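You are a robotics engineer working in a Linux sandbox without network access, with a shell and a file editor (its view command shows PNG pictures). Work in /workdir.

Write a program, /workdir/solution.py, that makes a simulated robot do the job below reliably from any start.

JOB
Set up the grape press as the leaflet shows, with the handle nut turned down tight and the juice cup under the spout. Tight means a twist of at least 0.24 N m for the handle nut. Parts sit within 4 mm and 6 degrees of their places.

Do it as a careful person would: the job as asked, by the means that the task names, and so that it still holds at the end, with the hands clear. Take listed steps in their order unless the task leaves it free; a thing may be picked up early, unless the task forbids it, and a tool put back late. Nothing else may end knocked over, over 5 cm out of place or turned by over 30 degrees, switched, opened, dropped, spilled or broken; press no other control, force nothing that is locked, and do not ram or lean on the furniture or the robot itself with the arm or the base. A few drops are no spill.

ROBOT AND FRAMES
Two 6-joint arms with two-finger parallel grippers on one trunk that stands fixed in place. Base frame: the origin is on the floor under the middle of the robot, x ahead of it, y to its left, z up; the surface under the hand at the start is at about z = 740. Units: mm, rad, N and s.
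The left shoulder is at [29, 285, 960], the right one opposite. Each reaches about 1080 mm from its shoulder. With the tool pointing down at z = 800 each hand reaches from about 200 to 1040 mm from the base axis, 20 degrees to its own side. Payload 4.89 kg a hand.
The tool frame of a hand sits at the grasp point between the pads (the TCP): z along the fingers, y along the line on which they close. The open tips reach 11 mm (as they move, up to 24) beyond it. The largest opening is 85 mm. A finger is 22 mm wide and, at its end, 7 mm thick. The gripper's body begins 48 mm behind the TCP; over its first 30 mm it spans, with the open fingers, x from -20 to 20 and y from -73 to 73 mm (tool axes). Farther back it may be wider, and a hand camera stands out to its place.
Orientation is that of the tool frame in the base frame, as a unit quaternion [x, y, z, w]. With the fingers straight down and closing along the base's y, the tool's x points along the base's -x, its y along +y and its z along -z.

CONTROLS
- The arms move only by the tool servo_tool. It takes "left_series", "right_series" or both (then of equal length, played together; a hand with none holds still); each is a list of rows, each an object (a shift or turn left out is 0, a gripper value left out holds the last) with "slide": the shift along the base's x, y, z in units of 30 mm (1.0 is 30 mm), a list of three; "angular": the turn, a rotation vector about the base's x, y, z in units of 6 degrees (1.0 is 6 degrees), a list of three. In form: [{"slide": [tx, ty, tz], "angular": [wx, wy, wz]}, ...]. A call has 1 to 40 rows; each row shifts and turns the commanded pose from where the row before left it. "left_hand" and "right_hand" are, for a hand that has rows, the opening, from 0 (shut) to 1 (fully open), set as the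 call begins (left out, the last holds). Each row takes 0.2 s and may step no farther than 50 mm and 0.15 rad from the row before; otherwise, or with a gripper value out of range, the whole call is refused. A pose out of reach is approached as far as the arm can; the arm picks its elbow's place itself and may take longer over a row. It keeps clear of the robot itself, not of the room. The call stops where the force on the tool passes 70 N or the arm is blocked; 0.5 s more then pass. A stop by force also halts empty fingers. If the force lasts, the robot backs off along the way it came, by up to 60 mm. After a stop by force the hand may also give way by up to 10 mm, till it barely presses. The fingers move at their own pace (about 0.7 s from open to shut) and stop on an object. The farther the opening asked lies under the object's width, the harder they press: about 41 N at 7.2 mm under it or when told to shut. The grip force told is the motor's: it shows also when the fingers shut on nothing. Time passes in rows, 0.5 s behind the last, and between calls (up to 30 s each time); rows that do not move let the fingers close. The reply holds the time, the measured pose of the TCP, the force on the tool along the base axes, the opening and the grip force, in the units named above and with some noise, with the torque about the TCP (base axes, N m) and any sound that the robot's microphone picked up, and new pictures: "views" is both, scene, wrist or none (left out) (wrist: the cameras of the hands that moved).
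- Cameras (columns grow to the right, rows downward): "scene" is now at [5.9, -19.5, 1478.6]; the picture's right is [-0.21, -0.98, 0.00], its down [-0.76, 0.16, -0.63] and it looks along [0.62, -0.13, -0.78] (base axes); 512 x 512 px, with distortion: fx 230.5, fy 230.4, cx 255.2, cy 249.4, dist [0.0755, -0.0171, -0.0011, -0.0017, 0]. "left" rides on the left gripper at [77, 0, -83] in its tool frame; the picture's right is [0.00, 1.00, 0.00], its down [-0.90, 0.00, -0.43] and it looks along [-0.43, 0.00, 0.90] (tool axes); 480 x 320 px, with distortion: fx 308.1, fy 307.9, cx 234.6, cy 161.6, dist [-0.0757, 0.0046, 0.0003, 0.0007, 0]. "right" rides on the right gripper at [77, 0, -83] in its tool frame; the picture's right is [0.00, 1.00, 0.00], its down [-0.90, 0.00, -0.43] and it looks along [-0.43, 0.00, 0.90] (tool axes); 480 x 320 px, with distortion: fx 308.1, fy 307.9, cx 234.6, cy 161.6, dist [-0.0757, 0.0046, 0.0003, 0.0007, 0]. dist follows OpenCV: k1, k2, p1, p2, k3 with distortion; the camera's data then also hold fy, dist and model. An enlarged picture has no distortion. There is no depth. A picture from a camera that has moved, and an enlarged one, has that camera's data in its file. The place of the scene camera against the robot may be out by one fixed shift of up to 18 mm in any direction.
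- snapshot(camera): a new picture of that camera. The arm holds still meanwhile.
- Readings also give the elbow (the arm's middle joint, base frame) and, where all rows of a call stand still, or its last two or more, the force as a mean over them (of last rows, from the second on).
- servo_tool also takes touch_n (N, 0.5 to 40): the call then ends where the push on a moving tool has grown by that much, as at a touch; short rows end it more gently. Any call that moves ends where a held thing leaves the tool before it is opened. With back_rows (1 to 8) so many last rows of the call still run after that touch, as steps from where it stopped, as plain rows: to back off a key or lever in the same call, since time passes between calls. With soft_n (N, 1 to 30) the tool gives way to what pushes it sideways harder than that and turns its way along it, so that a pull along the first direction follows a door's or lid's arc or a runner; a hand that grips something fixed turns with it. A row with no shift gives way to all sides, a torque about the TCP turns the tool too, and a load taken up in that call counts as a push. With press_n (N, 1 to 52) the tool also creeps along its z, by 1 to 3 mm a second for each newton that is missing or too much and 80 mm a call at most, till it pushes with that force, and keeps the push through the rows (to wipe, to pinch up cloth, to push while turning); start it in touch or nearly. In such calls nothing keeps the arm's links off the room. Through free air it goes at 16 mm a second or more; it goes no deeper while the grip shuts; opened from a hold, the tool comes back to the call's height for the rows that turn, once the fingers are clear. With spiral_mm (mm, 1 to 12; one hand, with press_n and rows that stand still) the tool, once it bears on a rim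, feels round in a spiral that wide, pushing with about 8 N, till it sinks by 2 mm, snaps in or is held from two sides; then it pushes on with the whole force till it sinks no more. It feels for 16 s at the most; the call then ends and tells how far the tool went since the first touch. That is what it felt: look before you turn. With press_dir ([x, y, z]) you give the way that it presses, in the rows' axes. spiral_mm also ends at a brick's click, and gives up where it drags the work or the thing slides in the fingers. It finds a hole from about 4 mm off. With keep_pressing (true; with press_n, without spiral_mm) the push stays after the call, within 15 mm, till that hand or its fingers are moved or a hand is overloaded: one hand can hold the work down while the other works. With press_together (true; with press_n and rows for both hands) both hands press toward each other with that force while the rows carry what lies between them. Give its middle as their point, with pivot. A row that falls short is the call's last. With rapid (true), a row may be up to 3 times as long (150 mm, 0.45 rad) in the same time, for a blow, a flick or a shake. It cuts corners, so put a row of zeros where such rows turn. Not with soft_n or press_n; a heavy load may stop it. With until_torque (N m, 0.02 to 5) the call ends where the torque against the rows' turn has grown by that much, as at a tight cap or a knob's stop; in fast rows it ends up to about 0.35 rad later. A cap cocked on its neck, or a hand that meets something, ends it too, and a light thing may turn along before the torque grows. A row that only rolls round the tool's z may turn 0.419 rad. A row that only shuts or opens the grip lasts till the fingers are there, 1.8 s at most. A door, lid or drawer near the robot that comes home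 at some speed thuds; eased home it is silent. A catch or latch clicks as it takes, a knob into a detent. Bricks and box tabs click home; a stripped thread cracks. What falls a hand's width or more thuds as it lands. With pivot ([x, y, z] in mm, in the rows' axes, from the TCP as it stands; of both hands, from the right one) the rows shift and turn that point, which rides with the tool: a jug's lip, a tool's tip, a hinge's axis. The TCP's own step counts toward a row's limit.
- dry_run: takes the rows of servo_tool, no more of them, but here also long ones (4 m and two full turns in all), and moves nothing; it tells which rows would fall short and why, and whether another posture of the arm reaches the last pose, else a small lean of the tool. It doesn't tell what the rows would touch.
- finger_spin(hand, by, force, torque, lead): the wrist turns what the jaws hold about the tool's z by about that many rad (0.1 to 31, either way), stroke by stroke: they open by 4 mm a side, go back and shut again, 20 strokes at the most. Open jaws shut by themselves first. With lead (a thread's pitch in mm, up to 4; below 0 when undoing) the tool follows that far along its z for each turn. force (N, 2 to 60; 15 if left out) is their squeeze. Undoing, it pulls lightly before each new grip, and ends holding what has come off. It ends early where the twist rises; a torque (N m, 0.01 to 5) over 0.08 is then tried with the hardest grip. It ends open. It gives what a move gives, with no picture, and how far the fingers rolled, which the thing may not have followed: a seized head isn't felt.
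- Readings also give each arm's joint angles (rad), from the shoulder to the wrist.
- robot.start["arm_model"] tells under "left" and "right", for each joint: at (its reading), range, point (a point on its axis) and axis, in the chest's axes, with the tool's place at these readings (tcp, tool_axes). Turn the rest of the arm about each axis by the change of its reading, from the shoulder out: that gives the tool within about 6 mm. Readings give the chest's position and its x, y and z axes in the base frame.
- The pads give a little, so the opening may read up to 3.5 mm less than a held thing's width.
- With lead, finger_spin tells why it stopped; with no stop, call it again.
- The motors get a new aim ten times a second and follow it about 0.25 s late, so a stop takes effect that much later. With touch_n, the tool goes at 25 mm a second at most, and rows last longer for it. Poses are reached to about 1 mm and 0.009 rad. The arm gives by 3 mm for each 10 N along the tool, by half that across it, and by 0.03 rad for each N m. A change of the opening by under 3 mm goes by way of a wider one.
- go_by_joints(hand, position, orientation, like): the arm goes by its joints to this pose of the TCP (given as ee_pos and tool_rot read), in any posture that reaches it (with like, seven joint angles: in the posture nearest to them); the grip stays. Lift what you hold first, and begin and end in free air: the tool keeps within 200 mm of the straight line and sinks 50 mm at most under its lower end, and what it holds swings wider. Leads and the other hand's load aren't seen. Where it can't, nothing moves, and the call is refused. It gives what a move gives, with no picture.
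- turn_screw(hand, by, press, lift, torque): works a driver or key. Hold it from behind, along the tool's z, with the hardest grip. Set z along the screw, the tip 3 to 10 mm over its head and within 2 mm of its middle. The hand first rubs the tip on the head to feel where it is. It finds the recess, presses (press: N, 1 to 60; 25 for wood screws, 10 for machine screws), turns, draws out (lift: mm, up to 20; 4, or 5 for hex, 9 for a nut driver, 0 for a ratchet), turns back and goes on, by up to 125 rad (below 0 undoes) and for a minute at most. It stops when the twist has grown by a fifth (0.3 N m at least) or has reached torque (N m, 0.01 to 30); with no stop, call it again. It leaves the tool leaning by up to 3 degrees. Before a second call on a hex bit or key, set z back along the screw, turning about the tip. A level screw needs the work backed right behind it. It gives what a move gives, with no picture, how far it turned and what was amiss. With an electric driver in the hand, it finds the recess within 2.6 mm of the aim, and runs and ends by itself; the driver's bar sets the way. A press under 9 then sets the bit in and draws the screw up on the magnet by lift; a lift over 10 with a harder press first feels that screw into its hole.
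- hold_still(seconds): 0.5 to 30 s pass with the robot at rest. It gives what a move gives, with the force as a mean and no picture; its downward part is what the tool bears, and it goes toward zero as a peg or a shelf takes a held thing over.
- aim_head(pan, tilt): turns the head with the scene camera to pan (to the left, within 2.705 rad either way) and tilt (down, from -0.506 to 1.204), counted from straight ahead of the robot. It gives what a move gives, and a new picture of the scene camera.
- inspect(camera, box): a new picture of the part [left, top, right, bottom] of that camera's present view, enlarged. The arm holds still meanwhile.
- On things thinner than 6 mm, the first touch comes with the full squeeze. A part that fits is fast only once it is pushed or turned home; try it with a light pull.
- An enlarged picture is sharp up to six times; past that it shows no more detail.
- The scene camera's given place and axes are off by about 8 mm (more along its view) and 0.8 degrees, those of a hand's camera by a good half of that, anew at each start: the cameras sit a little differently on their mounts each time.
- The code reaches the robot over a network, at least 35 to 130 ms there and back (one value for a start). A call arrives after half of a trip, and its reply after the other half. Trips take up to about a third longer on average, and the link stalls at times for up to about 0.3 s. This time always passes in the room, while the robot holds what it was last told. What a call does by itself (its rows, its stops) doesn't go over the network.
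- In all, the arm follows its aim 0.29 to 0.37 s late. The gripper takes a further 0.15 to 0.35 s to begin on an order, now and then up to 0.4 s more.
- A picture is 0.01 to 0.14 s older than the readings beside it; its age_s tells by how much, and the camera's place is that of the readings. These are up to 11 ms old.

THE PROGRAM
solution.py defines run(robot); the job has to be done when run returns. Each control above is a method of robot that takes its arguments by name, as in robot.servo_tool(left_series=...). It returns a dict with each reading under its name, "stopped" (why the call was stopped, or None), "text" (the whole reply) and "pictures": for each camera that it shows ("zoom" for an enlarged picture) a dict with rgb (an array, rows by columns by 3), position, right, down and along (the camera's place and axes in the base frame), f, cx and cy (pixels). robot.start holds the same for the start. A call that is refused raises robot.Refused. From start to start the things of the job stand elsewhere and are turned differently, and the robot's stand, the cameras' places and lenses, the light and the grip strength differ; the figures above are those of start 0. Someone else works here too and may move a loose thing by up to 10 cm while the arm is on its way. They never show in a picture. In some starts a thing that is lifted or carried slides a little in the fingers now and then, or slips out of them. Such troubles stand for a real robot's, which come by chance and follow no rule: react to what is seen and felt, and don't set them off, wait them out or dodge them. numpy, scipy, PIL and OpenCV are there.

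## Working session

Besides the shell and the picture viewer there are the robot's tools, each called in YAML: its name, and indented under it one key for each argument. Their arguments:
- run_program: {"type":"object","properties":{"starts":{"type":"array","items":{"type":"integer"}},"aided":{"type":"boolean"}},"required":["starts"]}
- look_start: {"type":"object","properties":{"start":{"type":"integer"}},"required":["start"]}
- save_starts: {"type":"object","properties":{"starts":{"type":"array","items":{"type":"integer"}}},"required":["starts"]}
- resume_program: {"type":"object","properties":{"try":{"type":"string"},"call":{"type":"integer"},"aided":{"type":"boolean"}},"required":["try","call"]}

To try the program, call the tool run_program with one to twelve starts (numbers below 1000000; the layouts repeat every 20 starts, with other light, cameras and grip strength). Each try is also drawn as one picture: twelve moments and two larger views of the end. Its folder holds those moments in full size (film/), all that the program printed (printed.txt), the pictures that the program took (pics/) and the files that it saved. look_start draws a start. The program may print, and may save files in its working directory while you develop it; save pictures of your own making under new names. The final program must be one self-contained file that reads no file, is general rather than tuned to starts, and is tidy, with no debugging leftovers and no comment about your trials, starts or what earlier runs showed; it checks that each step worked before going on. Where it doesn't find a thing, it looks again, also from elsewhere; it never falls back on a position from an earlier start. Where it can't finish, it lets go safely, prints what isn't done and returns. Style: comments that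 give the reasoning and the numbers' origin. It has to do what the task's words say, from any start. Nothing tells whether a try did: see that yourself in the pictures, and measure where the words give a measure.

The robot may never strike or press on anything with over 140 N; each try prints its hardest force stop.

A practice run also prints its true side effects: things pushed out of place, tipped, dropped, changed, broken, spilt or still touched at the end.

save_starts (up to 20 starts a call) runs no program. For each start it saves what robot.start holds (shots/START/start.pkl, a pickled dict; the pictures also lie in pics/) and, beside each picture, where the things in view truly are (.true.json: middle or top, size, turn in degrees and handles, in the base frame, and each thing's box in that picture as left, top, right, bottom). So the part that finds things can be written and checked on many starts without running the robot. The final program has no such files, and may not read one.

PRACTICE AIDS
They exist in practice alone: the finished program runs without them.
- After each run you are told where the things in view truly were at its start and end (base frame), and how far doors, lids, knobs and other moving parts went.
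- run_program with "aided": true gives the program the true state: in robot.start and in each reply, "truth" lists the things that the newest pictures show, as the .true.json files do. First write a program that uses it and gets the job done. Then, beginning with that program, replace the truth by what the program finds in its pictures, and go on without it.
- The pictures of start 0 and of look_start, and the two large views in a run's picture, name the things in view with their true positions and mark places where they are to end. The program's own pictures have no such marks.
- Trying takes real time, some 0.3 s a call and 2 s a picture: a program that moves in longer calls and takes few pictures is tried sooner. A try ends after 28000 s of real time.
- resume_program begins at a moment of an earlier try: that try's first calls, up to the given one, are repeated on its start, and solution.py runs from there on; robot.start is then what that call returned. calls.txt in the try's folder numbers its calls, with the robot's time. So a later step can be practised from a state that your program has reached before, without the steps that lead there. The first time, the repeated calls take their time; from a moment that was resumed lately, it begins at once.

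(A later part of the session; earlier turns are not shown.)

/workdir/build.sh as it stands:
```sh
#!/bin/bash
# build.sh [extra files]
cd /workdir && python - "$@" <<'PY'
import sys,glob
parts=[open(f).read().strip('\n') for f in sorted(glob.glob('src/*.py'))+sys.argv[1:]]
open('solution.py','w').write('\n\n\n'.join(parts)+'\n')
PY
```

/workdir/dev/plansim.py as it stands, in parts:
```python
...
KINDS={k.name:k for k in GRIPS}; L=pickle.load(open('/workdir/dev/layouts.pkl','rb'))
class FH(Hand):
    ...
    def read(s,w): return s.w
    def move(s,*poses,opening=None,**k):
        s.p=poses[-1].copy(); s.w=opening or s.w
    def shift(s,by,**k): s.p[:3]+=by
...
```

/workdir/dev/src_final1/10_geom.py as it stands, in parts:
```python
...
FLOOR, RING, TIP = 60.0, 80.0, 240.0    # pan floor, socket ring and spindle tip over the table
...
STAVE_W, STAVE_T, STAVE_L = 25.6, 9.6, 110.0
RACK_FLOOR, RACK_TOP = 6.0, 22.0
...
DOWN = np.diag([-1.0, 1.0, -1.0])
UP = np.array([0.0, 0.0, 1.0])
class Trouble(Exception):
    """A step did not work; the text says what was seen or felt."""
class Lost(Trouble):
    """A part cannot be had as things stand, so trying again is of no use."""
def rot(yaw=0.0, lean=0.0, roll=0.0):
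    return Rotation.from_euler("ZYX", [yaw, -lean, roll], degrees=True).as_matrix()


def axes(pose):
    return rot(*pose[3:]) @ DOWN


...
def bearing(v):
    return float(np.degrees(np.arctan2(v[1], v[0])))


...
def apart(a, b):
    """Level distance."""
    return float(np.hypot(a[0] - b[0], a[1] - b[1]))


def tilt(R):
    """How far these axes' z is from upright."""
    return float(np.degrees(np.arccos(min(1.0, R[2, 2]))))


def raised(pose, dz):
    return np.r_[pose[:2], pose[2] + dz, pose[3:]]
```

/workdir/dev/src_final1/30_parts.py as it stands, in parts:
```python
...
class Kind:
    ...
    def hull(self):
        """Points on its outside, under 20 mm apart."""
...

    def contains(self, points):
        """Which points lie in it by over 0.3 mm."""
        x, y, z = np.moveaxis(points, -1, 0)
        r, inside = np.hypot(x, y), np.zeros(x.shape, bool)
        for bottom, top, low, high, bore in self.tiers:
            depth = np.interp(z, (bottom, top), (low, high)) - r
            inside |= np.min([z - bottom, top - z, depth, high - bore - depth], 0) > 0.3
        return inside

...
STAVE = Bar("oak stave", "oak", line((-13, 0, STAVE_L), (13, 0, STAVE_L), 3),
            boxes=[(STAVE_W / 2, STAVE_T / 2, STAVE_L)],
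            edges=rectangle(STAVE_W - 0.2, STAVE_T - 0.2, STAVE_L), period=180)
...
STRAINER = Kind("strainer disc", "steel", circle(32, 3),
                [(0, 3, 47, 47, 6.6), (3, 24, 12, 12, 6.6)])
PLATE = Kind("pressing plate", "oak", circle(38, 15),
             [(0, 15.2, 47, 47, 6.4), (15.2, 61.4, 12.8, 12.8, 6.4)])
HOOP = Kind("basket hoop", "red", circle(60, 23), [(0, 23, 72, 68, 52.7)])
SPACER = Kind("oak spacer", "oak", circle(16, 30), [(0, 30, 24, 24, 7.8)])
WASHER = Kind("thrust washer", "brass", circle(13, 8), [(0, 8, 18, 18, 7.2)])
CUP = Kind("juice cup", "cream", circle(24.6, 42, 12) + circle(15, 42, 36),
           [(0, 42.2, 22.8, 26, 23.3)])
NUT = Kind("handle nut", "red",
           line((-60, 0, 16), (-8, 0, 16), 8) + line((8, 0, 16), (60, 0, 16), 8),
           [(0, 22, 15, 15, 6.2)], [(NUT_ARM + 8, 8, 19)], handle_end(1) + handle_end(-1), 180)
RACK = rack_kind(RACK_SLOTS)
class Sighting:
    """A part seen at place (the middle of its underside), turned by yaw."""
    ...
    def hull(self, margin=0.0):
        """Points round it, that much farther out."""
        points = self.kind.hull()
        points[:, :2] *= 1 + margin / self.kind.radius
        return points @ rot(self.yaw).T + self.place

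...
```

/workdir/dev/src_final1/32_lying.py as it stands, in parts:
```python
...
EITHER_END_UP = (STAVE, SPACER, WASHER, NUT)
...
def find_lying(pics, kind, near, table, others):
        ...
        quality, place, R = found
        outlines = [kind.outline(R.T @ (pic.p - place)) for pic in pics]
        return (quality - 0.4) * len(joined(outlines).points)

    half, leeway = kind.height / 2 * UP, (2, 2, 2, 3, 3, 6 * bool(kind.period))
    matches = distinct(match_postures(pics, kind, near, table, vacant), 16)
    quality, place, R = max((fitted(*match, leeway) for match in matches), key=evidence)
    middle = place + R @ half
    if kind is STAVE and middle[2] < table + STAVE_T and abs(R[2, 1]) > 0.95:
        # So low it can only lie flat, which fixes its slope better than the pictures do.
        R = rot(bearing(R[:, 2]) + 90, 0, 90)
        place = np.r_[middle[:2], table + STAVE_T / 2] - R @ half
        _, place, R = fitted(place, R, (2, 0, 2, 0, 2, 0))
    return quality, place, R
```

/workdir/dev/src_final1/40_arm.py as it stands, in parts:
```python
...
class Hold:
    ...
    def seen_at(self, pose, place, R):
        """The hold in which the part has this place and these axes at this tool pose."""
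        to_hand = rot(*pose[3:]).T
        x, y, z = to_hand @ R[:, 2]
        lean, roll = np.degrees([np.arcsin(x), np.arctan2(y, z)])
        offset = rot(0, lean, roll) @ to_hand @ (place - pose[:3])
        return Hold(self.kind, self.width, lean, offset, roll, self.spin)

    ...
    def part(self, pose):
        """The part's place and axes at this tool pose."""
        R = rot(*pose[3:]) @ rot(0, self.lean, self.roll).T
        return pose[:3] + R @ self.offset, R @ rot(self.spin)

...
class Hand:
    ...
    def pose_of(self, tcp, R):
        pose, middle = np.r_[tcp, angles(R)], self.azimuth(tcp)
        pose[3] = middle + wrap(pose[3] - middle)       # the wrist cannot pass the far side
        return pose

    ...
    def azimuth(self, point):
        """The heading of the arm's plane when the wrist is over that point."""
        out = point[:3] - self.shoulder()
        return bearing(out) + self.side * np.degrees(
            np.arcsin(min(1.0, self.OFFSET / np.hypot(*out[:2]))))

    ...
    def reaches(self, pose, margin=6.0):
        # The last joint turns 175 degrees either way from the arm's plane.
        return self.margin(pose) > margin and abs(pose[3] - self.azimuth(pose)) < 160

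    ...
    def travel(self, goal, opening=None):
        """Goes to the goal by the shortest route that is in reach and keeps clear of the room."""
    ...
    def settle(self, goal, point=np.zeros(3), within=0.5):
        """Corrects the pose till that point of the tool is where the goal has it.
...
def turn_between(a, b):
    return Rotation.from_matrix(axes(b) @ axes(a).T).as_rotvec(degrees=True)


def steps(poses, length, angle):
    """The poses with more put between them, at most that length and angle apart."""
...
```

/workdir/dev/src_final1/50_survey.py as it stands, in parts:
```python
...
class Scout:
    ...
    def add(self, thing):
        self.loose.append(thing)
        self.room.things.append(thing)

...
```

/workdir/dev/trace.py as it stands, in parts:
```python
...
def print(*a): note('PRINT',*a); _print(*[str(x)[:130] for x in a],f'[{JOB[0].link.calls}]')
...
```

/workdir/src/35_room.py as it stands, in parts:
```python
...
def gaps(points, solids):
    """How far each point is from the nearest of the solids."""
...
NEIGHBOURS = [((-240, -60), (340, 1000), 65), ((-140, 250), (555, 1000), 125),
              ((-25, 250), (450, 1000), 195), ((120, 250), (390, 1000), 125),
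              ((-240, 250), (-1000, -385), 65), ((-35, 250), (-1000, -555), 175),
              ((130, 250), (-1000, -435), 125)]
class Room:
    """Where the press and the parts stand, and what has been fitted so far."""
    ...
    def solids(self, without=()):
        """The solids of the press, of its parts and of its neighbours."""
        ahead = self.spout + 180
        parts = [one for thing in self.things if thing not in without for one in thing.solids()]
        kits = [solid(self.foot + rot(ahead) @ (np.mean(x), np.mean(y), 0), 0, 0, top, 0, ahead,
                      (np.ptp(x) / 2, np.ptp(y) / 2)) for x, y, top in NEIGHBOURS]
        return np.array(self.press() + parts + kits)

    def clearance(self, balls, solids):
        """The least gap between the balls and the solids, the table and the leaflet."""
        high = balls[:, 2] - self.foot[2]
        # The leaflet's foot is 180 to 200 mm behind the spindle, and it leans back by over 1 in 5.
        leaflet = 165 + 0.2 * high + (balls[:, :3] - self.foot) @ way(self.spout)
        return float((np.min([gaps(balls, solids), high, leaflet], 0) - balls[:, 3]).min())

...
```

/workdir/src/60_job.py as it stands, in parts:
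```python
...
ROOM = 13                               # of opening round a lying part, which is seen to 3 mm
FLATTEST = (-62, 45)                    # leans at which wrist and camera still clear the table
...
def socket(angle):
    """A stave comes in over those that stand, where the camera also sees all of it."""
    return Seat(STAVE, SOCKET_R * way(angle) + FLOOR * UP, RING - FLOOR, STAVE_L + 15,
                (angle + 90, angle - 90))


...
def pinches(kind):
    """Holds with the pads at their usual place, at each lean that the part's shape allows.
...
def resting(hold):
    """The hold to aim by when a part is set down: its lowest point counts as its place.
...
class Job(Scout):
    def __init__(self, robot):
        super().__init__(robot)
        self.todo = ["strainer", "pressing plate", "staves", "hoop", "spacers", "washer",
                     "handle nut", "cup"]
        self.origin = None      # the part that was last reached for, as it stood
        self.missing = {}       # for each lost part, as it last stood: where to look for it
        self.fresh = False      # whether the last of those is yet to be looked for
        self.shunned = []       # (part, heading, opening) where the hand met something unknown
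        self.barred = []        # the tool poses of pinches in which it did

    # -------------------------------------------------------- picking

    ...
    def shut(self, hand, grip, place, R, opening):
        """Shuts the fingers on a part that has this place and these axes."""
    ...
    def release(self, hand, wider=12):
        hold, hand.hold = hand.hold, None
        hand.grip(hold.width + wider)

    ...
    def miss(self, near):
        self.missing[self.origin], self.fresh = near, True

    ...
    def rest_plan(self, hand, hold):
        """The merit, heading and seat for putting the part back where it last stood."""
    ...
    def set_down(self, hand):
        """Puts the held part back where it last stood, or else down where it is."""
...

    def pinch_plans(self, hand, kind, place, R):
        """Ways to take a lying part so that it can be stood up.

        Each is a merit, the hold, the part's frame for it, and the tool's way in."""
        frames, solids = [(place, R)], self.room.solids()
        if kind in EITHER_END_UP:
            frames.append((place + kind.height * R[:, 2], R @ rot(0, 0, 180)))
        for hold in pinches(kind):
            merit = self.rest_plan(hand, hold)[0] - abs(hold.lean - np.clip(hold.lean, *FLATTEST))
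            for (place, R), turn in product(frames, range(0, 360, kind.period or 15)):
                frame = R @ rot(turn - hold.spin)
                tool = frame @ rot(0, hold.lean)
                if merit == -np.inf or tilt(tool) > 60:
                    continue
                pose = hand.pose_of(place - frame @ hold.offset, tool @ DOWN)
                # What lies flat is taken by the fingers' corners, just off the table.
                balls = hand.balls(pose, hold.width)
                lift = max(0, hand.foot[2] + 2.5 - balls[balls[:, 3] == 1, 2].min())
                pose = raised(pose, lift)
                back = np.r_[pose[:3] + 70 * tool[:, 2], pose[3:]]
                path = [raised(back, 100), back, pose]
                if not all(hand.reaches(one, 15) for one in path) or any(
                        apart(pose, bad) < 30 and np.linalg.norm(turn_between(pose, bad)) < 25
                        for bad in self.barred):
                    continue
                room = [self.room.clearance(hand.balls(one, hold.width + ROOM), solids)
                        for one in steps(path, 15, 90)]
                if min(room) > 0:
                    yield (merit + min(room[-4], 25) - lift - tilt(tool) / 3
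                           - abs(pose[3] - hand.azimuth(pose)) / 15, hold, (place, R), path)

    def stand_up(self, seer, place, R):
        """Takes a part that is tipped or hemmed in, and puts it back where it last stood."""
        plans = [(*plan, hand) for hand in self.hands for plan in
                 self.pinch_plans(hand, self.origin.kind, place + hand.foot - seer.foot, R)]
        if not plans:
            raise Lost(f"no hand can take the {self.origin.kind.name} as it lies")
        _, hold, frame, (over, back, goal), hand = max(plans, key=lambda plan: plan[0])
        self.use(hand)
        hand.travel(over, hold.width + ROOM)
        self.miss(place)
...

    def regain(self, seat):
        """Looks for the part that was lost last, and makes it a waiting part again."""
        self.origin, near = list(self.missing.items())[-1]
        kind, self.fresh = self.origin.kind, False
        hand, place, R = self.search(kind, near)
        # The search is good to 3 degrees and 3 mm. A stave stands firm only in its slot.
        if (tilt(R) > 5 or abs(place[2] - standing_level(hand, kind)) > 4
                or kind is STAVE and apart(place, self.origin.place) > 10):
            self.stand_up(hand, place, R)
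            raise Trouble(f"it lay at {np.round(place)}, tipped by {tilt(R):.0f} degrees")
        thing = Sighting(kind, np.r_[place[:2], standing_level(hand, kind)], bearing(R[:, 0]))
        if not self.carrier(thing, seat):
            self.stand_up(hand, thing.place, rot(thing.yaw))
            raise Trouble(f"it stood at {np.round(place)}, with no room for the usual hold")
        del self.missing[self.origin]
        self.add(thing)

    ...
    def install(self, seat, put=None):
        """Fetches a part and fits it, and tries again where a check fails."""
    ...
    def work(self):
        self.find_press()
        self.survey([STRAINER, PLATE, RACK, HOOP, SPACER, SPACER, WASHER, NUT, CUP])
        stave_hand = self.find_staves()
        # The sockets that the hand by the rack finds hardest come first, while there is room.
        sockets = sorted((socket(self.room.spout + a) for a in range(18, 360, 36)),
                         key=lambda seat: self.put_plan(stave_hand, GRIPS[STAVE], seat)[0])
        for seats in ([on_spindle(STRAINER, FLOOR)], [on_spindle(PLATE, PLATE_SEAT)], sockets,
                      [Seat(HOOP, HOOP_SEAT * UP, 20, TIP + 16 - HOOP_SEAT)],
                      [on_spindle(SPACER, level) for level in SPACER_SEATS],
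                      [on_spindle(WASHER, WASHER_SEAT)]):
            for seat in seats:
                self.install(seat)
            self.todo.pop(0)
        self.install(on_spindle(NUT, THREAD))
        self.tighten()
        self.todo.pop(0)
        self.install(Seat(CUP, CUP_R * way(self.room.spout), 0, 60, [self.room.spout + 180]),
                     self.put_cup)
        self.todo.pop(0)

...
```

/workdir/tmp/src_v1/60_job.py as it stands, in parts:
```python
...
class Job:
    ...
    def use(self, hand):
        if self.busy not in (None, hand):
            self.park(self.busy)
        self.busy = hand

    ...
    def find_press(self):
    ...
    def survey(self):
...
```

View /workdir/tmp/a.png

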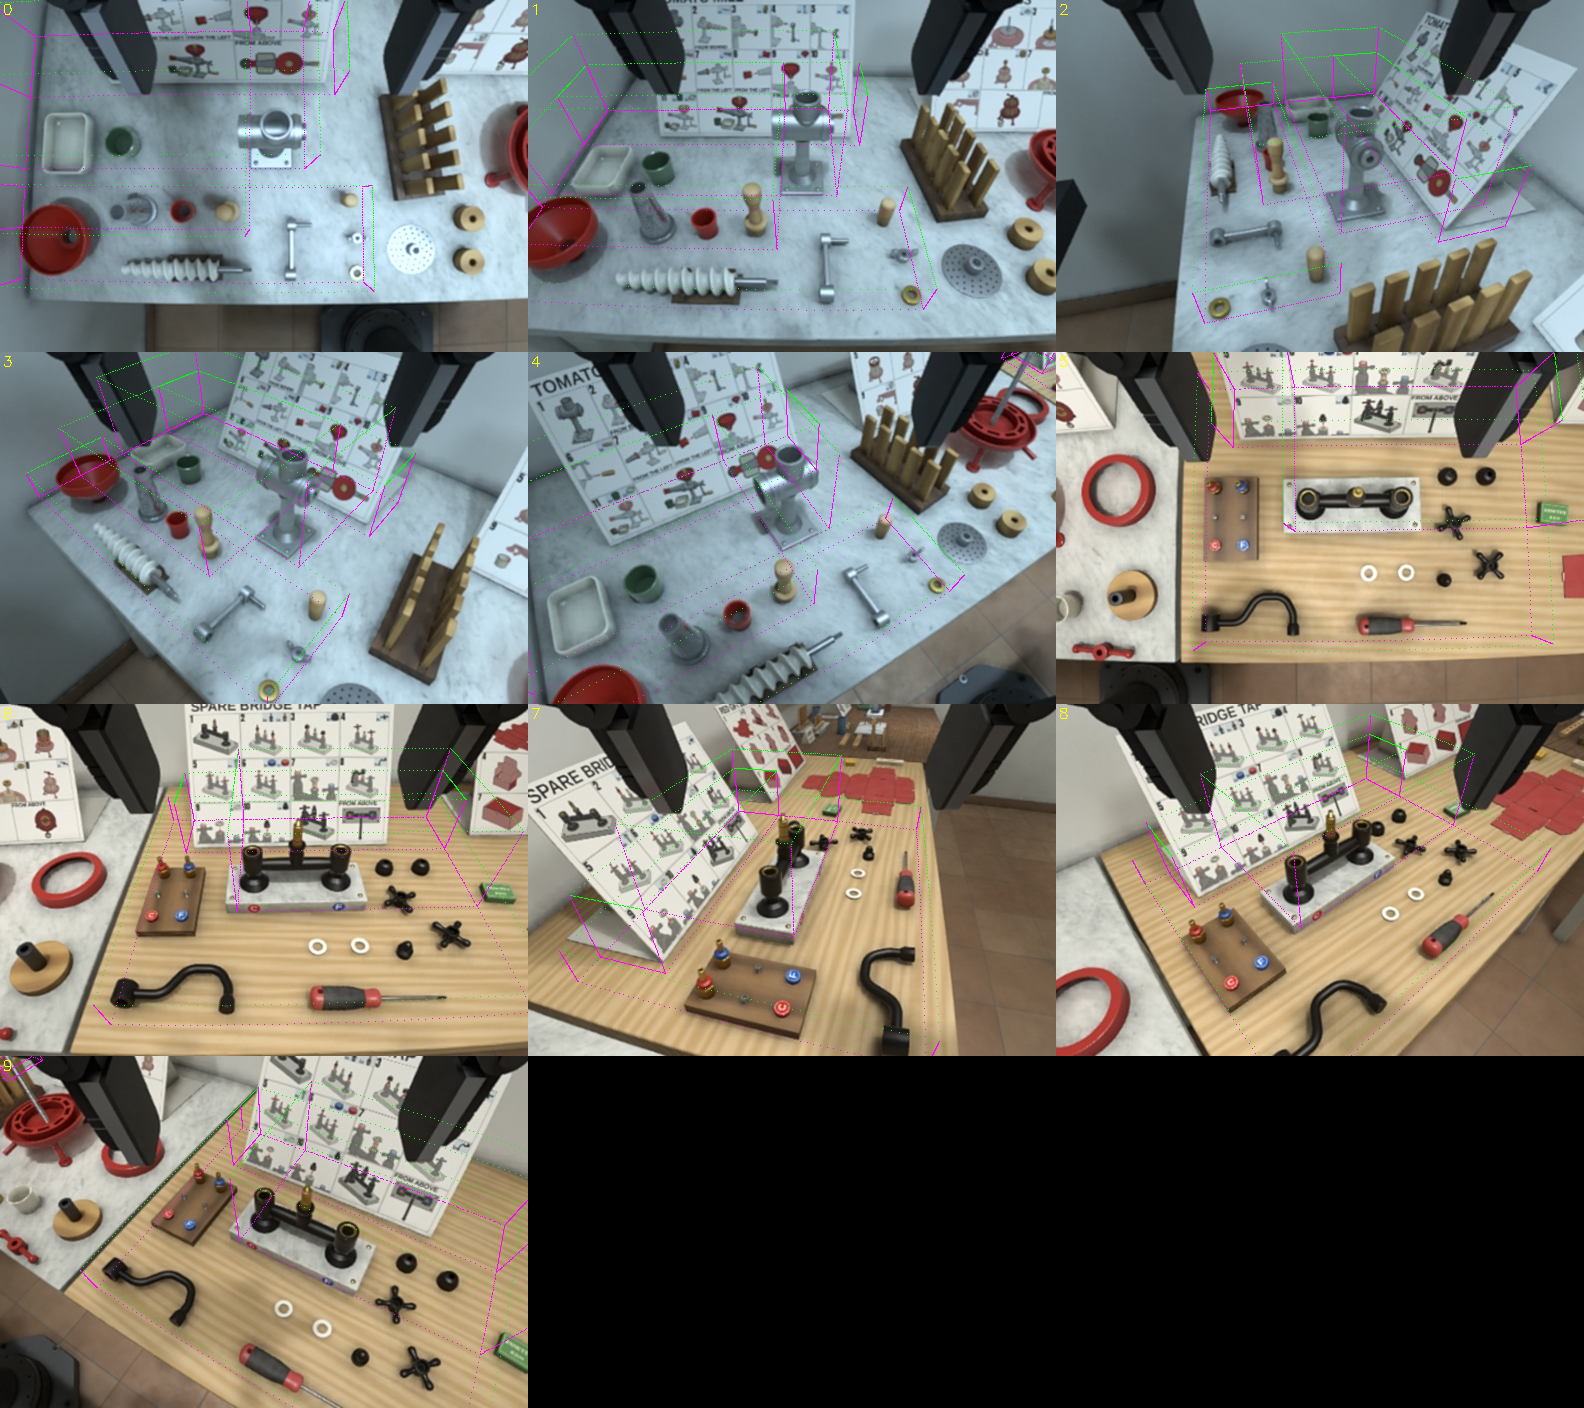

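```bash
cd /workdir && cat > dev/lysim.py <<'E'
exec(open('/workdir/dev/plansim.py').read().split("if __name__")[0])
import time
def one(seed):
    rng=np.random.default_rng(seed); s=sorted(L)[seed%len(L)]; foot,th=L[s][:2]
    job=Job.__new__(Job); job.room=Room(foot+RING*UP); job.busy=None; job.loose=[]; job.shunned=[]; job.barred=[]; job.missing={}; job.hands=[FH('left'),FH('right')]
    for h in job.hands: h.room=job.room; h.foot=job.room.foot
    st=[(p,y) for k,p,y in th if 'stave' in k]
    for k,p,y in th:
        if KINDS[k] not in (STAVE,STRAINER,PLATE): job.add(Sighting(KINDS[k],p,y))
    rack=Sighting(RACK,np.r_[np.mean([p for p,y in st],0)[:2],740],st[0][1]); job.add(rack)
    for a in range(18,360,36)[1:]: job.room.things.append(Sighting(STAVE,foot+socket(a).offset,a+90))
    p0,y0=st[rng.integers(10)]; job.origin=Sighting(STAVE,p0,y0)
    while True:
        R=rot(rng.uniform(0,360),0,90); mid=p0+(foot-p0)*rng.uniform(0,0.6)+rng.normal(0,60,3)
        mid[2]=740+STAVE_T/2+(RACK_TOP if gaps(np.r_[mid[:2],745],rack.solids())==0 else 0); place=mid-55*R[:,2]; H=STAVE.hull()@R.T+place
        if job.room.clearance(np.c_[H+UP,np.zeros(len(H))],job.room.solids())>0.3: break
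    t=time.time(); out=[]
    def n(): return sum(1 for h in job.hands for q in job.pinch_plans(h,STAVE,place,R))
    keep=NEIGHBOURS[:]; NEIGHBOURS[:]=[]; out.append(n()); NEIGHBOURS[:]=keep; out.append(n()); t=time.time()-t
    if not out[-1]:
        for x,y in [(-80,-26),(-80,26),(80,-26),(80,26)]:
            job.origin.place=rack.place+rot(rack.yaw)@(x,y,RACK_FLOOR); out.append(n())
    return s,(mid-foot).round(),round(bearing(R[:,2])%180),out,round(t)
if __name__=='__main__':
    cv2.setNumThreads(1)
    with Pool(2) as p: r=p.map(one,range(int(sys.argv[1])))
    for x in r:
        if not x[3][1]: print(*x)
    print(len(r),'no neighbours',sum(x[3][0]>0 for x in r),'own',sum(x[3][1]>0 for x in r),'any',sum(max(x[3][1:])>0 for x in r),'t',np.mean([x[4] for x in r]))
E
export OMP_NUM_THREADS=1; time timeout 560 python dev/lysim.py 57
```

```text
0 [ 98. 190.   5.] 7 [0, 0, 0, 0, 0, 0] 1
1 [ 29. 182.  27.] 28 [0, 0, 0, 0, 0, 0] 2
3 [ 32. 389.   5.] 82 [46, 0, 18, 15, 0, 0] 2
4 [57. 17.  5.] 94 [0, 0, 0, 0, 0, 0] 2
5 [ 43. 190.  27.] 21 [0, 0, 0, 0, 0, 0] 1
6 [-30. 280.  27.] 34 [0, 0, 0, 0, 0, 0] 1
7 [16. 95.  5.] 92 [20, 0, 4, 3, 0, 0] 1
8 [29.  8.  5.] 85 [0, 0, 0, 0, 0, 0] 1
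10 [ 37. 223.  27.] 13 [0, 0, 0, 0, 0, 0] 2
11 [ 30. 127.   5.] 165 [0, 0, 0, 0, 0, 0] 1
12 [-53. 249.  27.] 151 [0, 0, 0, 0, 0, 0] 1
13 [  4. 238.  27.] 151 [0, 0, 0, 0, 0, 0] 1
14 [ 53. 152.  27.] 38 [0, 0, 0, 0, 0, 0] 1
15 [30. 67.  5.] 4 [0, 0, 0, 0, 0, 0] 1
0 [-20. 281.  27.] 63 [7, 0, 0, 0, 0, 0] 1
1 [100. 239.  27.] 76 [9, 0, 2, 0, 0, 0] 1
2 [-103.  280.    5.] 170 [21, 0, 0, 0, 0, 1] 2
3 [ 8. 34.  5.] 37 [0, 0, 0, 0, 0, 0] 2
7 [54. 66.  5.] 33 [0, 0, 0, 0, 0, 0] 1
10 [40. 76.  5.] 45 [0, 0, 0, 0, 0, 0] 2
11 [ 87. 178.   5.] 52 [2, 0, 0, 0, 0, 0] 1
13 [-72. 193.  27.] 114 [0, 0, 0, 0, 0, 0] 1
14 [46. 56.  5.] 58 [0, 0, 0, 0, 0, 0] 1
15 [47. 34.  5.] 115 [0, 0, 0, 0, 0, 0] 2
17 [ 17. 210.  27.] 75 [1, 0, 0, 0, 0, 1] 2
1 [ 46. 179.  27.] 144 [0, 0, 0, 0, 0, 0] 1
2 [-42. 164.  27.] 139 [0, 0, 0, 0, 0, 0] 2
3 [ 80. 110.   5.] 6 [0, 0, 0, 0, 0, 0] 1
4 [14.  7.  5.] 68 [0, 0, 0, 0, 0, 0] 2
5 [20. 27.  5.] 70 [0, 0, 0, 0, 0, 0] 1
6 [ 78. 266.  27.] 3 [0, 0, 0, 0, 0, 0] 1
7 [ 99. 133.   5.] 100 [23, 0, 1, 0, 0, 0] 1
11 [-37. 267.  27.] 122 [0, 0, 0, 0, 0, 0] 2
13 [-72. 263.  27.] 30 [1, 0, 0, 0, 1, 1] 1
14 [ 62. 159.  27.] 21 [0, 0, 0, 0, 0, 0] 1
15 [ 34. 264.  27.] 53 [0, 0, 0, 0, 0, 0] 1
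17 [ 85. 227.  27.] 97 [0, 0, 0, 0, 0, 0] 1
18 [ 78. 210.  27.] 164 [0, 0, 0, 0, 0, 0] 1
57 no neighbours 28 own 19 any 26 t 1.368421052631579
real	1m41.271s
user	3m4.287s
sys	0m0.098s
```

```bash
cd /workdir && python - <<'E'
p='src/60_job.py'; s=open(p).read()
a=s.index('    def pinch_plans(self'); b=s.index('    def regain(self')
new='''    def pinch_plans(self, hand, kind, place, R):
        """Ways to take a part as it lies: a merit, the hold, its frame for that, and the way in."""
        frames, solids = [(place, R)], self.room.solids()
        if kind in EITHER_END_UP:
            frames.append((place + kind.height * R[:, 2], R @ rot(0, 0, 180)))
        # It lies on the table or on the rack, and its height is seen to within 5 mm.
        on_rack = kind.lowest(place, R) > hand.foot[2] + RACK_TOP - 5
        ground = hand.foot[2] + RACK_TOP * on_rack
        for hold, (place, R), turn in product(pinches(kind), frames,
                                              range(0, 360, kind.period or 15)):
            frame = R @ rot(turn - hold.spin)
            tool = frame @ rot(0, hold.lean)
            if tilt(tool) > 60:
                continue
            pose = hand.pose_of(place - frame @ hold.offset, tool @ DOWN)
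            # What lies flat is taken by the fingers' corners, just off the ground.
            balls = hand.balls(pose, hold.width)
            lift = max(0, ground + 2.5 - balls[balls[:, 3] == 1, 2].min())
            pose = raised(pose, lift)
            back = np.r_[pose[:3] + 70 * tool[:, 2], pose[3:]]
            path = [raised(back, 100), back, pose]
            if not all(hand.reaches(one, 15) for one in path) or any(
                    apart(pose, bad) < 30 and np.linalg.norm(turn_between(pose, bad)) < 25
                    for bad in self.barred):
                continue
            room = [self.room.clearance(hand.balls(one, hold.width + ROOM), solids)
                    for one in steps(path, 15, 90)]
            if min(room) > 0:
                yield (min(room[-4], 25) - lift - tilt(tool) / 3
                       - abs(pose[3] - hand.azimuth(pose)) / 15, hold, (place, R), path)

    def lay_plan(self, hand, hold, frame, goal):
        """The merit and tool pose for laying a part, tipped as it is, where a fitted one stood.

        It is laid along the arm: a flat pinch then has room over the table's front edge."""
        (place, R), solids, best = frame, self.room.solids(), (-np.inf, None)
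        middle = place + hold.kind.height / 2 * R[:, 2]
        level = goal[2] - hold.kind.lowest(place, R) + hand.foot[2] + 25
        if any(apart(middle, spot) < 40 for spot in self.bare):
            return best
        for spot, flip in product(self.bare, (0, 180)):
            turn = rot(hand.azimuth(spot) + flip - bearing(R[:, 2]))
            tcp = np.r_[(spot + turn @ (goal[:3] - middle))[:2], level]
            pose = hand.pose_of(tcp, turn @ axes(goal))
            room = self.room.clearance(hand.balls(pose, hold.width + ROOM), solids)
            if room > 20 and hand.reaches(pose, 15) and gaps(spot, solids) > hold.kind.size:
                merit = -apart(spot, middle) / 20 - abs(pose[3] - hand.azimuth(pose)) / 15
                best = max(best, (merit, pose), key=lambda option: option[0])
        return best

    def rescue_plan(self, seer, place, R):
        """The hand, the pinch, and where to lay the part first if no pinch can stand it up."""
        direct, indirect = [], []
        for hand in self.hands:
            for merit, hold, frame, path in self.pinch_plans(hand, self.origin.kind,
                                                             place + hand.foot - seer.foot, R):
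                tipped = abs(hold.lean - np.clip(hold.lean, *FLATTEST))
                rest = self.rest_plan(hand, hold)[0] - tipped
                lay, pose = self.lay_plan(hand, hold, frame, path[-1])
                direct.append((merit + rest, hand, hold, frame, path, None))
                indirect.append((merit + lay, hand, hold, frame, path, pose))
        for plans in (direct, indirect):
            if any(plan[0] > -np.inf for plan in plans):
                return max(plans, key=lambda plan: plan[0])[1:]
        raise Lost(f"no hand can take the {self.origin.kind.name} as it lies")

    def rescue(self, seer, place, R):
        """Takes a part that is tipped or hemmed in back to where it last stood, or a step on."""
        hand, hold, frame, (over, back, goal), laid = self.rescue_plan(seer, place, R)
        self.use(hand)
        hand.travel(over, hold.width + ROOM)
        self.miss(place)
        if hand.move(back, goal, step=5, touch_n=6):
            self.barred.append(goal)
            raise Trouble("the hand met something on its way to where it lies")
        hand.settle(goal)
        self.shut(hand, hold, *frame, hold.width + ROOM)
        # Going out the way it came also draws the part from under the pan.
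        hand.move(raised(goal, 8), raised(back, 8), step=5, touch_n=15)
        if laid is None:
            return self.set_down(hand)
        hand.travel(laid)
        hand.shift(-40 * UP, step=2, touch_n=5)
        self.miss(hand.pose()[:3])
        self.release(hand)
        return hand.shift(35 * UP, step=10)

'''
s=s[:a]+new+s[b:]
s=s.replace('self.stand_up(','self.rescue(')
def rep(old,new):
    global s
    assert s.count(old)==1,old; s=s.replace(old,new)
rep('''in which it did
''','''in which it did
        self.bare = []          # places on the table where fitted parts have stood
''')
rep('''                self.install(seat)
            self.todo.pop(0)
''','''                self.install(seat)
                if seat.kind in (STRAINER, PLATE):
                    self.bare.append(self.origin.place)
            self.todo.pop(0)
''')
open(p,'w').write(s)
p='src/30_parts.py'; s=open(p).read()
rep('''    def contains(self''','''    def lowest(self, place, R):
        """The height of its lowest point when it has this place and these axes."""
        return place[2] + (self.hull() @ R[2]).min()

    def contains(self''')
open(p,'w').write(s)
p='dev/lysim.py'; s=open(p).read()
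a=s.index('    t=time.time(); out=[]'); 
s=s[:a]+'''    job.bare=[p for k,p,y in th if KINDS[k] in (STRAINER,PLATE)]; t=time.time(); out=[]
    for step in range(2):
        try: hand,hold,frame,path,laid=job.rescue_plan(job.hands[0],place,R)
        except Lost: out.append('LOST'); break
        try:
            hand.p=np.array([420,hand.side*520,1100,0,0,0.]); hand.hold=None; hand.travel(path[0],hold.width+ROOM)
            hand.hold=hold.seen_at(path[-1],*frame); hand.p=raised(path[1],8)
            if laid is None:
                _,heading,seat=job.rest_plan(hand,hand.hold); hand.travel(resting(hand.hold).tool(job.origin.place+seat.rise*UP,heading)); out.append(f'direct {hand.name[0]} {hold.lean}'); break
            hand.travel(laid); place,R=hand.hold.part(raised(laid,-25)); out.append(f'laid {hand.name[0]} {(place+55*R[:,2]-foot).round()}')
        except Exception as e: out.append('ERR '+repr(e)[:60]); break
    return s,(mid-foot).round(),out,round(time.time()-t)
if __name__=='__main__':
    cv2.setNumThreads(1)
    with Pool(2) as p: r=p.map(one,range(int(sys.argv[1])))
    for x in r:
        if 'direct' not in x[2][0]: print(*x)
    print(len(r),'direct',sum('direct' in x[2][0] for x in r),'all',sum('direct' in x[2][-1] for x in r),'t',np.mean([x[3] for x in r]))
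'''
open(p,'w').write(s)
E
export OMP_NUM_THREADS=1; time timeout 560 python dev/lysim.py 57
```

```text
0 [ 98. 190.   5.] ['LOST'] 1
3 [ 32. 389.   5.] ['laid r [-211.  207.    5.]', 'direct l 35'] 3
4 [57. 17.  5.] ['LOST'] 1
7 [16. 95.  5.] ['laid l [-191.  244.    5.]', 'direct l -45'] 2
8 [29.  8.  5.] ['LOST'] 1
11 [ 30. 127.   5.] ['LOST'] 1
14 [ 53. 152.  27.] ['laid l [-209.  235.    5.]', 'direct l -45'] 2
15 [30. 67.  5.] ['LOST'] 1
1 [100. 239.  27.] ['laid l [-176.  235.    5.]', 'direct l -45'] 2
2 [-103.  280.    5.] ['laid l [-194.  162.    5.]', 'direct l -45'] 2
3 [ 8. 34.  5.] ['LOST'] 1
7 [54. 66.  5.] ['LOST'] 0
10 [40. 76.  5.] ['LOST'] 1
11 [ 87. 178.   5.] ['laid l [-191.  227.    5.]', 'direct l -55'] 3
14 [46. 56.  5.] ['LOST'] 1
15 [47. 34.  5.] ['LOST'] 1
19 [-22. 273.   5.] ["ERR TypeError('loop of ufunc does not support argument 0 of type"] 1
3 [ 80. 110.   5.] ['LOST'] 1
4 [14.  7.  5.] ['LOST'] 1
5 [20. 27.  5.] ['LOST'] 0
7 [ 99. 133.   5.] ['laid l [-191.  244.    5.]', 'direct l -45'] 2
14 [ 62. 159.  27.] ['laid r [-209.  235.    5.]', 'direct l -45'] 2
57 direct 35 all 43 t 1.3157894736842106
real	0m43.547s
user	1m16.658s
sys	0m0.115s
```

```bash
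cd /workdir && python - <<'E'
def rep(p,old,new):
    s=open(p).read(); assert s.count(old)==1,old; open(p,'w').write(s.replace(old,new))
p='src/60_job.py'
rep(p,'''        """The hand, the pinch, and where to lay the part first if no pinch can stand it up."""
        direct, indirect = [], []
''','''        """The hand and pinch that can stand the part up, or else lay it out, and the lay pose."""
        plans = []
''')
rep(p,'''                lay, pose = self.lay_plan(hand, hold, frame, path[-1])
                direct.append((merit + rest, hand, hold, frame, path, None))
                indirect.append((merit + lay, hand, hold, frame, path, pose))
        for plans in (direct, indirect):
            if any(plan[0] > -np.inf for plan in plans):
                return max(plans, key=lambda plan: plan[0])[1:]
        raise Lost(f"no hand can take the {self.origin.kind.name} as it lies")
''','''                lay, laid = self.lay_plan(hand, hold, frame, path[-1])
                if max(rest, lay) > -np.inf:
                    plans.append(((merit + rest, merit + lay), hand, hold, frame, path, laid))
        if not plans:
            raise Lost(f"no hand can take the {self.origin.kind.name} as it lies")
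        return max(plans, key=lambda plan: plan[0])[1:]
''')
rep(p,'''        if laid is None:
            return self.set_down(hand)
        hand.travel(laid)
        hand.shift(-40 * UP, step=2, touch_n=5)
        self.miss(hand.pose()[:3])
        self.release(hand)
        return hand.shift(35 * UP, step=10)
''','''        if laid is None or self.rest_plan(hand, hand.hold)[1] is not None:
            self.set_down(hand)
        else:
            hand.travel(laid)
            hand.shift(-40 * UP, step=2, touch_n=5)
            self.miss(hand.pose()[:3])
            self.release(hand)
            hand.shift(35 * UP, step=10)
''')
rep(p,'''"""Takes a part that is tipped or hemmed in back to where it last stood, or a step on."""''','''"""Takes a tipped or hemmed-in part back to where it last stood, or else into the open."""''')
rep('src/32_lying.py','''    if kind is STAVE and middle[2] < table + STAVE_T and abs(R[2, 1]) > 0.95:
        # So low it can only lie flat, which fixes its slope better than the pictures do.
        R = rot(bearing(R[:, 2]) + 90, 0, 90)
        place = np.r_[middle[:2], table + STAVE_T / 2] - R @ half
''','''    ground = table + RACK_TOP * (middle[2] > table + RACK_TOP and abs(R[2, 2]) < 0.1)
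    if kind is STAVE and middle[2] < ground + STAVE_T and abs(R[2, 1]) > 0.95:
        # So low on the table or the rack it lies flat, which fixes its slope better than the views.
        R = rot(bearing(R[:, 2]) + 90, 0, 90)
        place = np.r_[middle[:2], ground + STAVE_T / 2] - R @ half
''')
rep('dev/lysim.py','if laid is None:','if laid is None or job.rest_plan(hand,hand.hold)[1] is not None:')
E
cat > dev/res411.py <<'E'


def work(job):
    job.find_press(); job.survey([HOOP, SPACER, SPACER, WASHER, NUT, CUP]); z=job.room.foot[2]
    job.add(Sighting(RACK,np.array([667,168,z]),178)); job.bare=[np.array([489,137,z]),np.array([561,-323,z])]
    for a in range(18,360,36):
        if a!=234: job.room.things.append(Sighting(STAVE,job.room.foot+socket(a).offset,a+90))
    job.origin=Sighting(STAVE,np.array([706.3,140.3,z+6]),178); job.miss(np.array([720,100,z]))
    job.install(socket(234))
Job.work=work
E
./build.sh dev/trace.py dev/res411.py; awk 'length>100' src/*.py
```

```text
(no output)
```

resume_program:
  try: "043_start411"
  call: 283
  aided: true

```text
start 411: the program ran to its end; ended at 636 s after 5 calls; force stops 0; side effects: none; picture: runs/047_start411/film.png
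truly, at the start (base frame, mm): strainer disc middle [489.0, 137.0, 752.0], turned 175.0 degrees; pressing plate middle [561.0, -323.0, 771.0], turned 106.0 degrees; oak spacer middle [464.0, 32.0, 755.0], turned 115.0 degrees; oak spacer middle [488.0, -59.0, 755.0], turned 104.0 degrees; thrust washer middle [438.0, -138.0, 744.0], turned 20.0 degrees; oak stave middle [588.0, 197.0, 801.0], turned 178.0 degrees; oak stave middle [628.0, 195.0, 801.0], turned 178.0 degrees; oak stave middle [668.0, 194.0, 801.0], turned 178.0 degrees; oak stave middle [708.0, 192.0, 801.0], turned 178.0 degrees; oak stave middle [748.0, 191.0, 801.0], turned 178.0 degrees; oak stave middle [586.0, 145.0, 801.0], turned 178.0 degrees; oak stave middle [626.0, 144.0, 801.0], turned 178.0 degrees; oak stave middle [666.0, 142.0, 801.0], turned 178.0 degrees; oak stave middle [706.0, 140.0, 801.0], turned 178.0 degrees; oak stave middle [746.0, 139.0, 801.0], turned 178.0 degrees; basket hoop middle [715.0, -317.0, 751.0], turned 85.0 degrees
truly, at the end (base frame, mm): strainer disc middle [681.0, -90.0, 812.0], turned 164.0 degrees; pressing plate middle [680.0, -90.0, 855.0], turned 126.0 degrees; oak spacer middle [464.0, 32.0, 755.0], turned 115.0 degrees; oak spacer middle [488.0, -59.0, 755.0], turned 104.0 degrees; thrust washer middle [438.0, -138.0, 744.0], turned 20.0 degrees; oak stave middle [736.0, -108.0, 855.0], turned -108.0 degrees; oak stave middle [645.0, -42.0, 855.0], turned -144.0 degrees; oak stave middle [736.0, -72.0, 855.0], turned -72.0 degrees; oak stave middle [680.0, -149.0, 855.0], turned -180.0 degrees; oak stave middle [715.0, -42.0, 855.0], turned 144.0 degrees; oak stave middle [715.0, -138.0, 855.0], turned -144.0 degrees; oak stave middle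 [624.0, -72.0, 855.0], turned -108.0 degrees; oak stave middle [624.0, -108.0, 855.0], turned 108.0 degrees; oak stave middle [754.0, 38.0, 745.0], turned 179.0 degrees; oak stave middle [680.0, -31.0, 855.0], turned 180.0 degrees; basket hoop middle [715.0, -317.0, 751.0], turned 85.0 degrees
Stopped: 'left'. Not done: strainer, pressing plate, staves, hoop, spacers, washer, handle nut, cup. [4]
```

resume_program:
  try: "043_start411"
  call: 309
  aided: true

```text
start 411: the program ran to its end; ended at 726 s after 5 calls; force stops 0; side effects: none; picture: runs/048_start411/film.png
truly, at the start (base frame, mm): strainer disc middle [489.0, 137.0, 752.0], turned 175.0 degrees; pressing plate middle [561.0, -323.0, 771.0], turned 106.0 degrees; oak spacer middle [464.0, 32.0, 755.0], turned 115.0 degrees; oak spacer middle [488.0, -59.0, 755.0], turned 104.0 degrees; thrust washer middle [438.0, -138.0, 744.0], turned 20.0 degrees; oak stave middle [588.0, 197.0, 801.0], turned 178.0 degrees; oak stave middle [628.0, 195.0, 801.0], turned 178.0 degrees; oak stave middle [668.0, 194.0, 801.0], turned 178.0 degrees; oak stave middle [708.0, 192.0, 801.0], turned 178.0 degrees; oak stave middle [748.0, 191.0, 801.0], turned 178.0 degrees; oak stave middle [586.0, 145.0, 801.0], turned 178.0 degrees; oak stave middle [626.0, 144.0, 801.0], turned 178.0 degrees; oak stave middle [666.0, 142.0, 801.0], turned 178.0 degrees; oak stave middle [706.0, 140.0, 801.0], turned 178.0 degrees; oak stave middle [746.0, 139.0, 801.0], turned 178.0 degrees; basket hoop middle [715.0, -317.0, 751.0], turned 85.0 degrees
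truly, at the end (base frame, mm): strainer disc middle [681.0, -90.0, 812.0], turned 164.0 degrees; pressing plate middle [680.0, -90.0, 855.0], turned 126.0 degrees; oak spacer middle [464.0, 32.0, 755.0], turned 115.0 degrees; oak spacer middle [488.0, -59.0, 755.0], turned 104.0 degrees; thrust washer middle [438.0, -138.0, 744.0], turned 20.0 degrees; oak stave middle [736.0, -108.0, 855.0], turned -108.0 degrees; oak stave middle [645.0, -42.0, 855.0], turned -144.0 degrees; oak stave middle [736.0, -72.0, 855.0], turned -72.0 degrees; oak stave middle [680.0, -149.0, 855.0], turned -180.0 degrees; oak stave middle [715.0, -42.0, 855.0], turned 144.0 degrees; oak stave middle [715.0, -138.0, 855.0], turned -144.0 degrees; oak stave middle [624.0, -72.0, 855.0], turned -108.0 degrees; oak stave middle [624.0, -108.0, 855.0], turned 108.0 degrees; oak stave middle [706.0, 141.0, 801.0], turned -4.0 degrees; oak stave middle [680.0, -31.0, 855.0], turned 180.0 degrees; basket hoop middle [715.0, -317.0, 751.0], turned 85.0 degrees
Stopped: 'left'. Not done: strainer, pressing plate, staves, hoop, spacers, washer, handle nut, cup. [4]
```

```bash
cd /workdir; ls; cat build.sh; cat dev/res411.py; wc -l src/*.py; cat dev/sabotage.py
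```

```text
build.sh
dev
pics
runs
shots
solution.py
src
start0
tmp
trace.txt
#!/bin/bash
# build.sh [extra files]
cd /workdir && python - "$@" <<'PY'
import sys,glob
parts=[open(f).read().strip('\n') for f in sorted(glob.glob('src/*.py'))+sys.argv[1:]]
open('solution.py','w').write('\n\n\n'.join(parts)+'\n')
PY


def work(job):
    job.find_press(); job.survey([HOOP, SPACER, SPACER, WASHER, NUT, CUP]); z=job.room.foot[2]
    job.add(Sighting(RACK,np.array([667,168,z]),178)); job.bare=[np.array([489,137,z]),np.array([561,-323,z])]
    for a in range(18,360,36):
        if a!=234: job.room.things.append(Sighting(STAVE,job.room.foot+socket(a).offset,a+90))
    job.origin=Sighting(STAVE,np.array([706.3,140.3,z+6]),178); job.miss(np.array([720,100,z]))
    job.install(socket(234))
Job.work=work
   81 src/10_geom.py
  267 src/20_pic.py
  260 src/30_parts.py
   91 src/32_lying.py
   91 src/35_room.py
  281 src/40_arm.py
  224 src/50_survey.py
  586 src/60_job.py
   13 src/70_run.py
 1894 total

ORDER=[NUT,STAVE,PLATE,SPACER,STAVE]
def work(job):
    job.find_press(); job.survey([STRAINER, PLATE, RACK, HOOP, SPACER, SPACER, WASHER, NUT, CUP]); job.find_staves()
    rng=np.random.default_rng(int(abs(job.room.foot[0]*1000)))
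    for n,kind in enumerate(ORDER):
        seat=socket(18) if kind is STAVE else Seat(CUP,CUP_R*way(job.room.spout),0,60,[job.room.spout+180]) if kind is CUP else on_spindle(kind,{NUT:THREAD,WASHER:WASHER_SEAT}.get(kind,150))
        state=[0]
        def put(hand,seat):
            if state[0]:
                job.set_down(hand); job.missing.clear()
                if job.origin not in job.loose: job.add(job.origin)
                return _print('OK',kind.name,job.link.calls)
            state[0]=1; hold=hand.hold; foot=hand.foot; o=job.origin.place; u=unit((o-foot)*(1,1,0)); hd=hand.pose()[3]
            if kind in (SPACER,PLATE,CUP,NUT):
                for a in rng.permutation([-130,-100,-70,-40,40,70,100,130]):
                    g=hold.tool(o+25*UP,hand.azimuth(o)+a); g[4]-=90 if kind is not NUT else 0; g[2]=foot[2]+(78 if kind is PLATE else 45 if kind is not NUT else 150)
                    if kind is NUT: g[5]=55
                    try: hand.travel(g); break
                    except Trouble: pass
                if kind is not NUT: hand.shift(-40*UP,step=4,touch_n=4)
            else:
                if kind in (HOOP,STRAINER): g=hold.tool(foot+(94+rng.uniform(0.1,0.5)*kind.radius)*u+125*UP,hand.azimuth(foot))
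                elif kind is STAVE: g=hold.tool(o-rng.uniform(10,60)*u+130*UP-(50*way(hd) if n<3 else 0),hd)
                else: g=hold.tool(o+(120+60*rng.random())*UP-20*u,hd); g[4]+=rng.uniform(10,40)
                hand.travel(g)
            hand.hold=None; hand.grip(hold.width+25); hand.shift(40*UP); hand.hold=hold; hand.grip(0)
        try: job.install(seat,put)
        except Trouble as e:
            print('FAILED',kind.name,e); job.missing.clear()
            if job.busy.hold: job.set_down(job.busy); job.missing.clear()
Job.work=work
```

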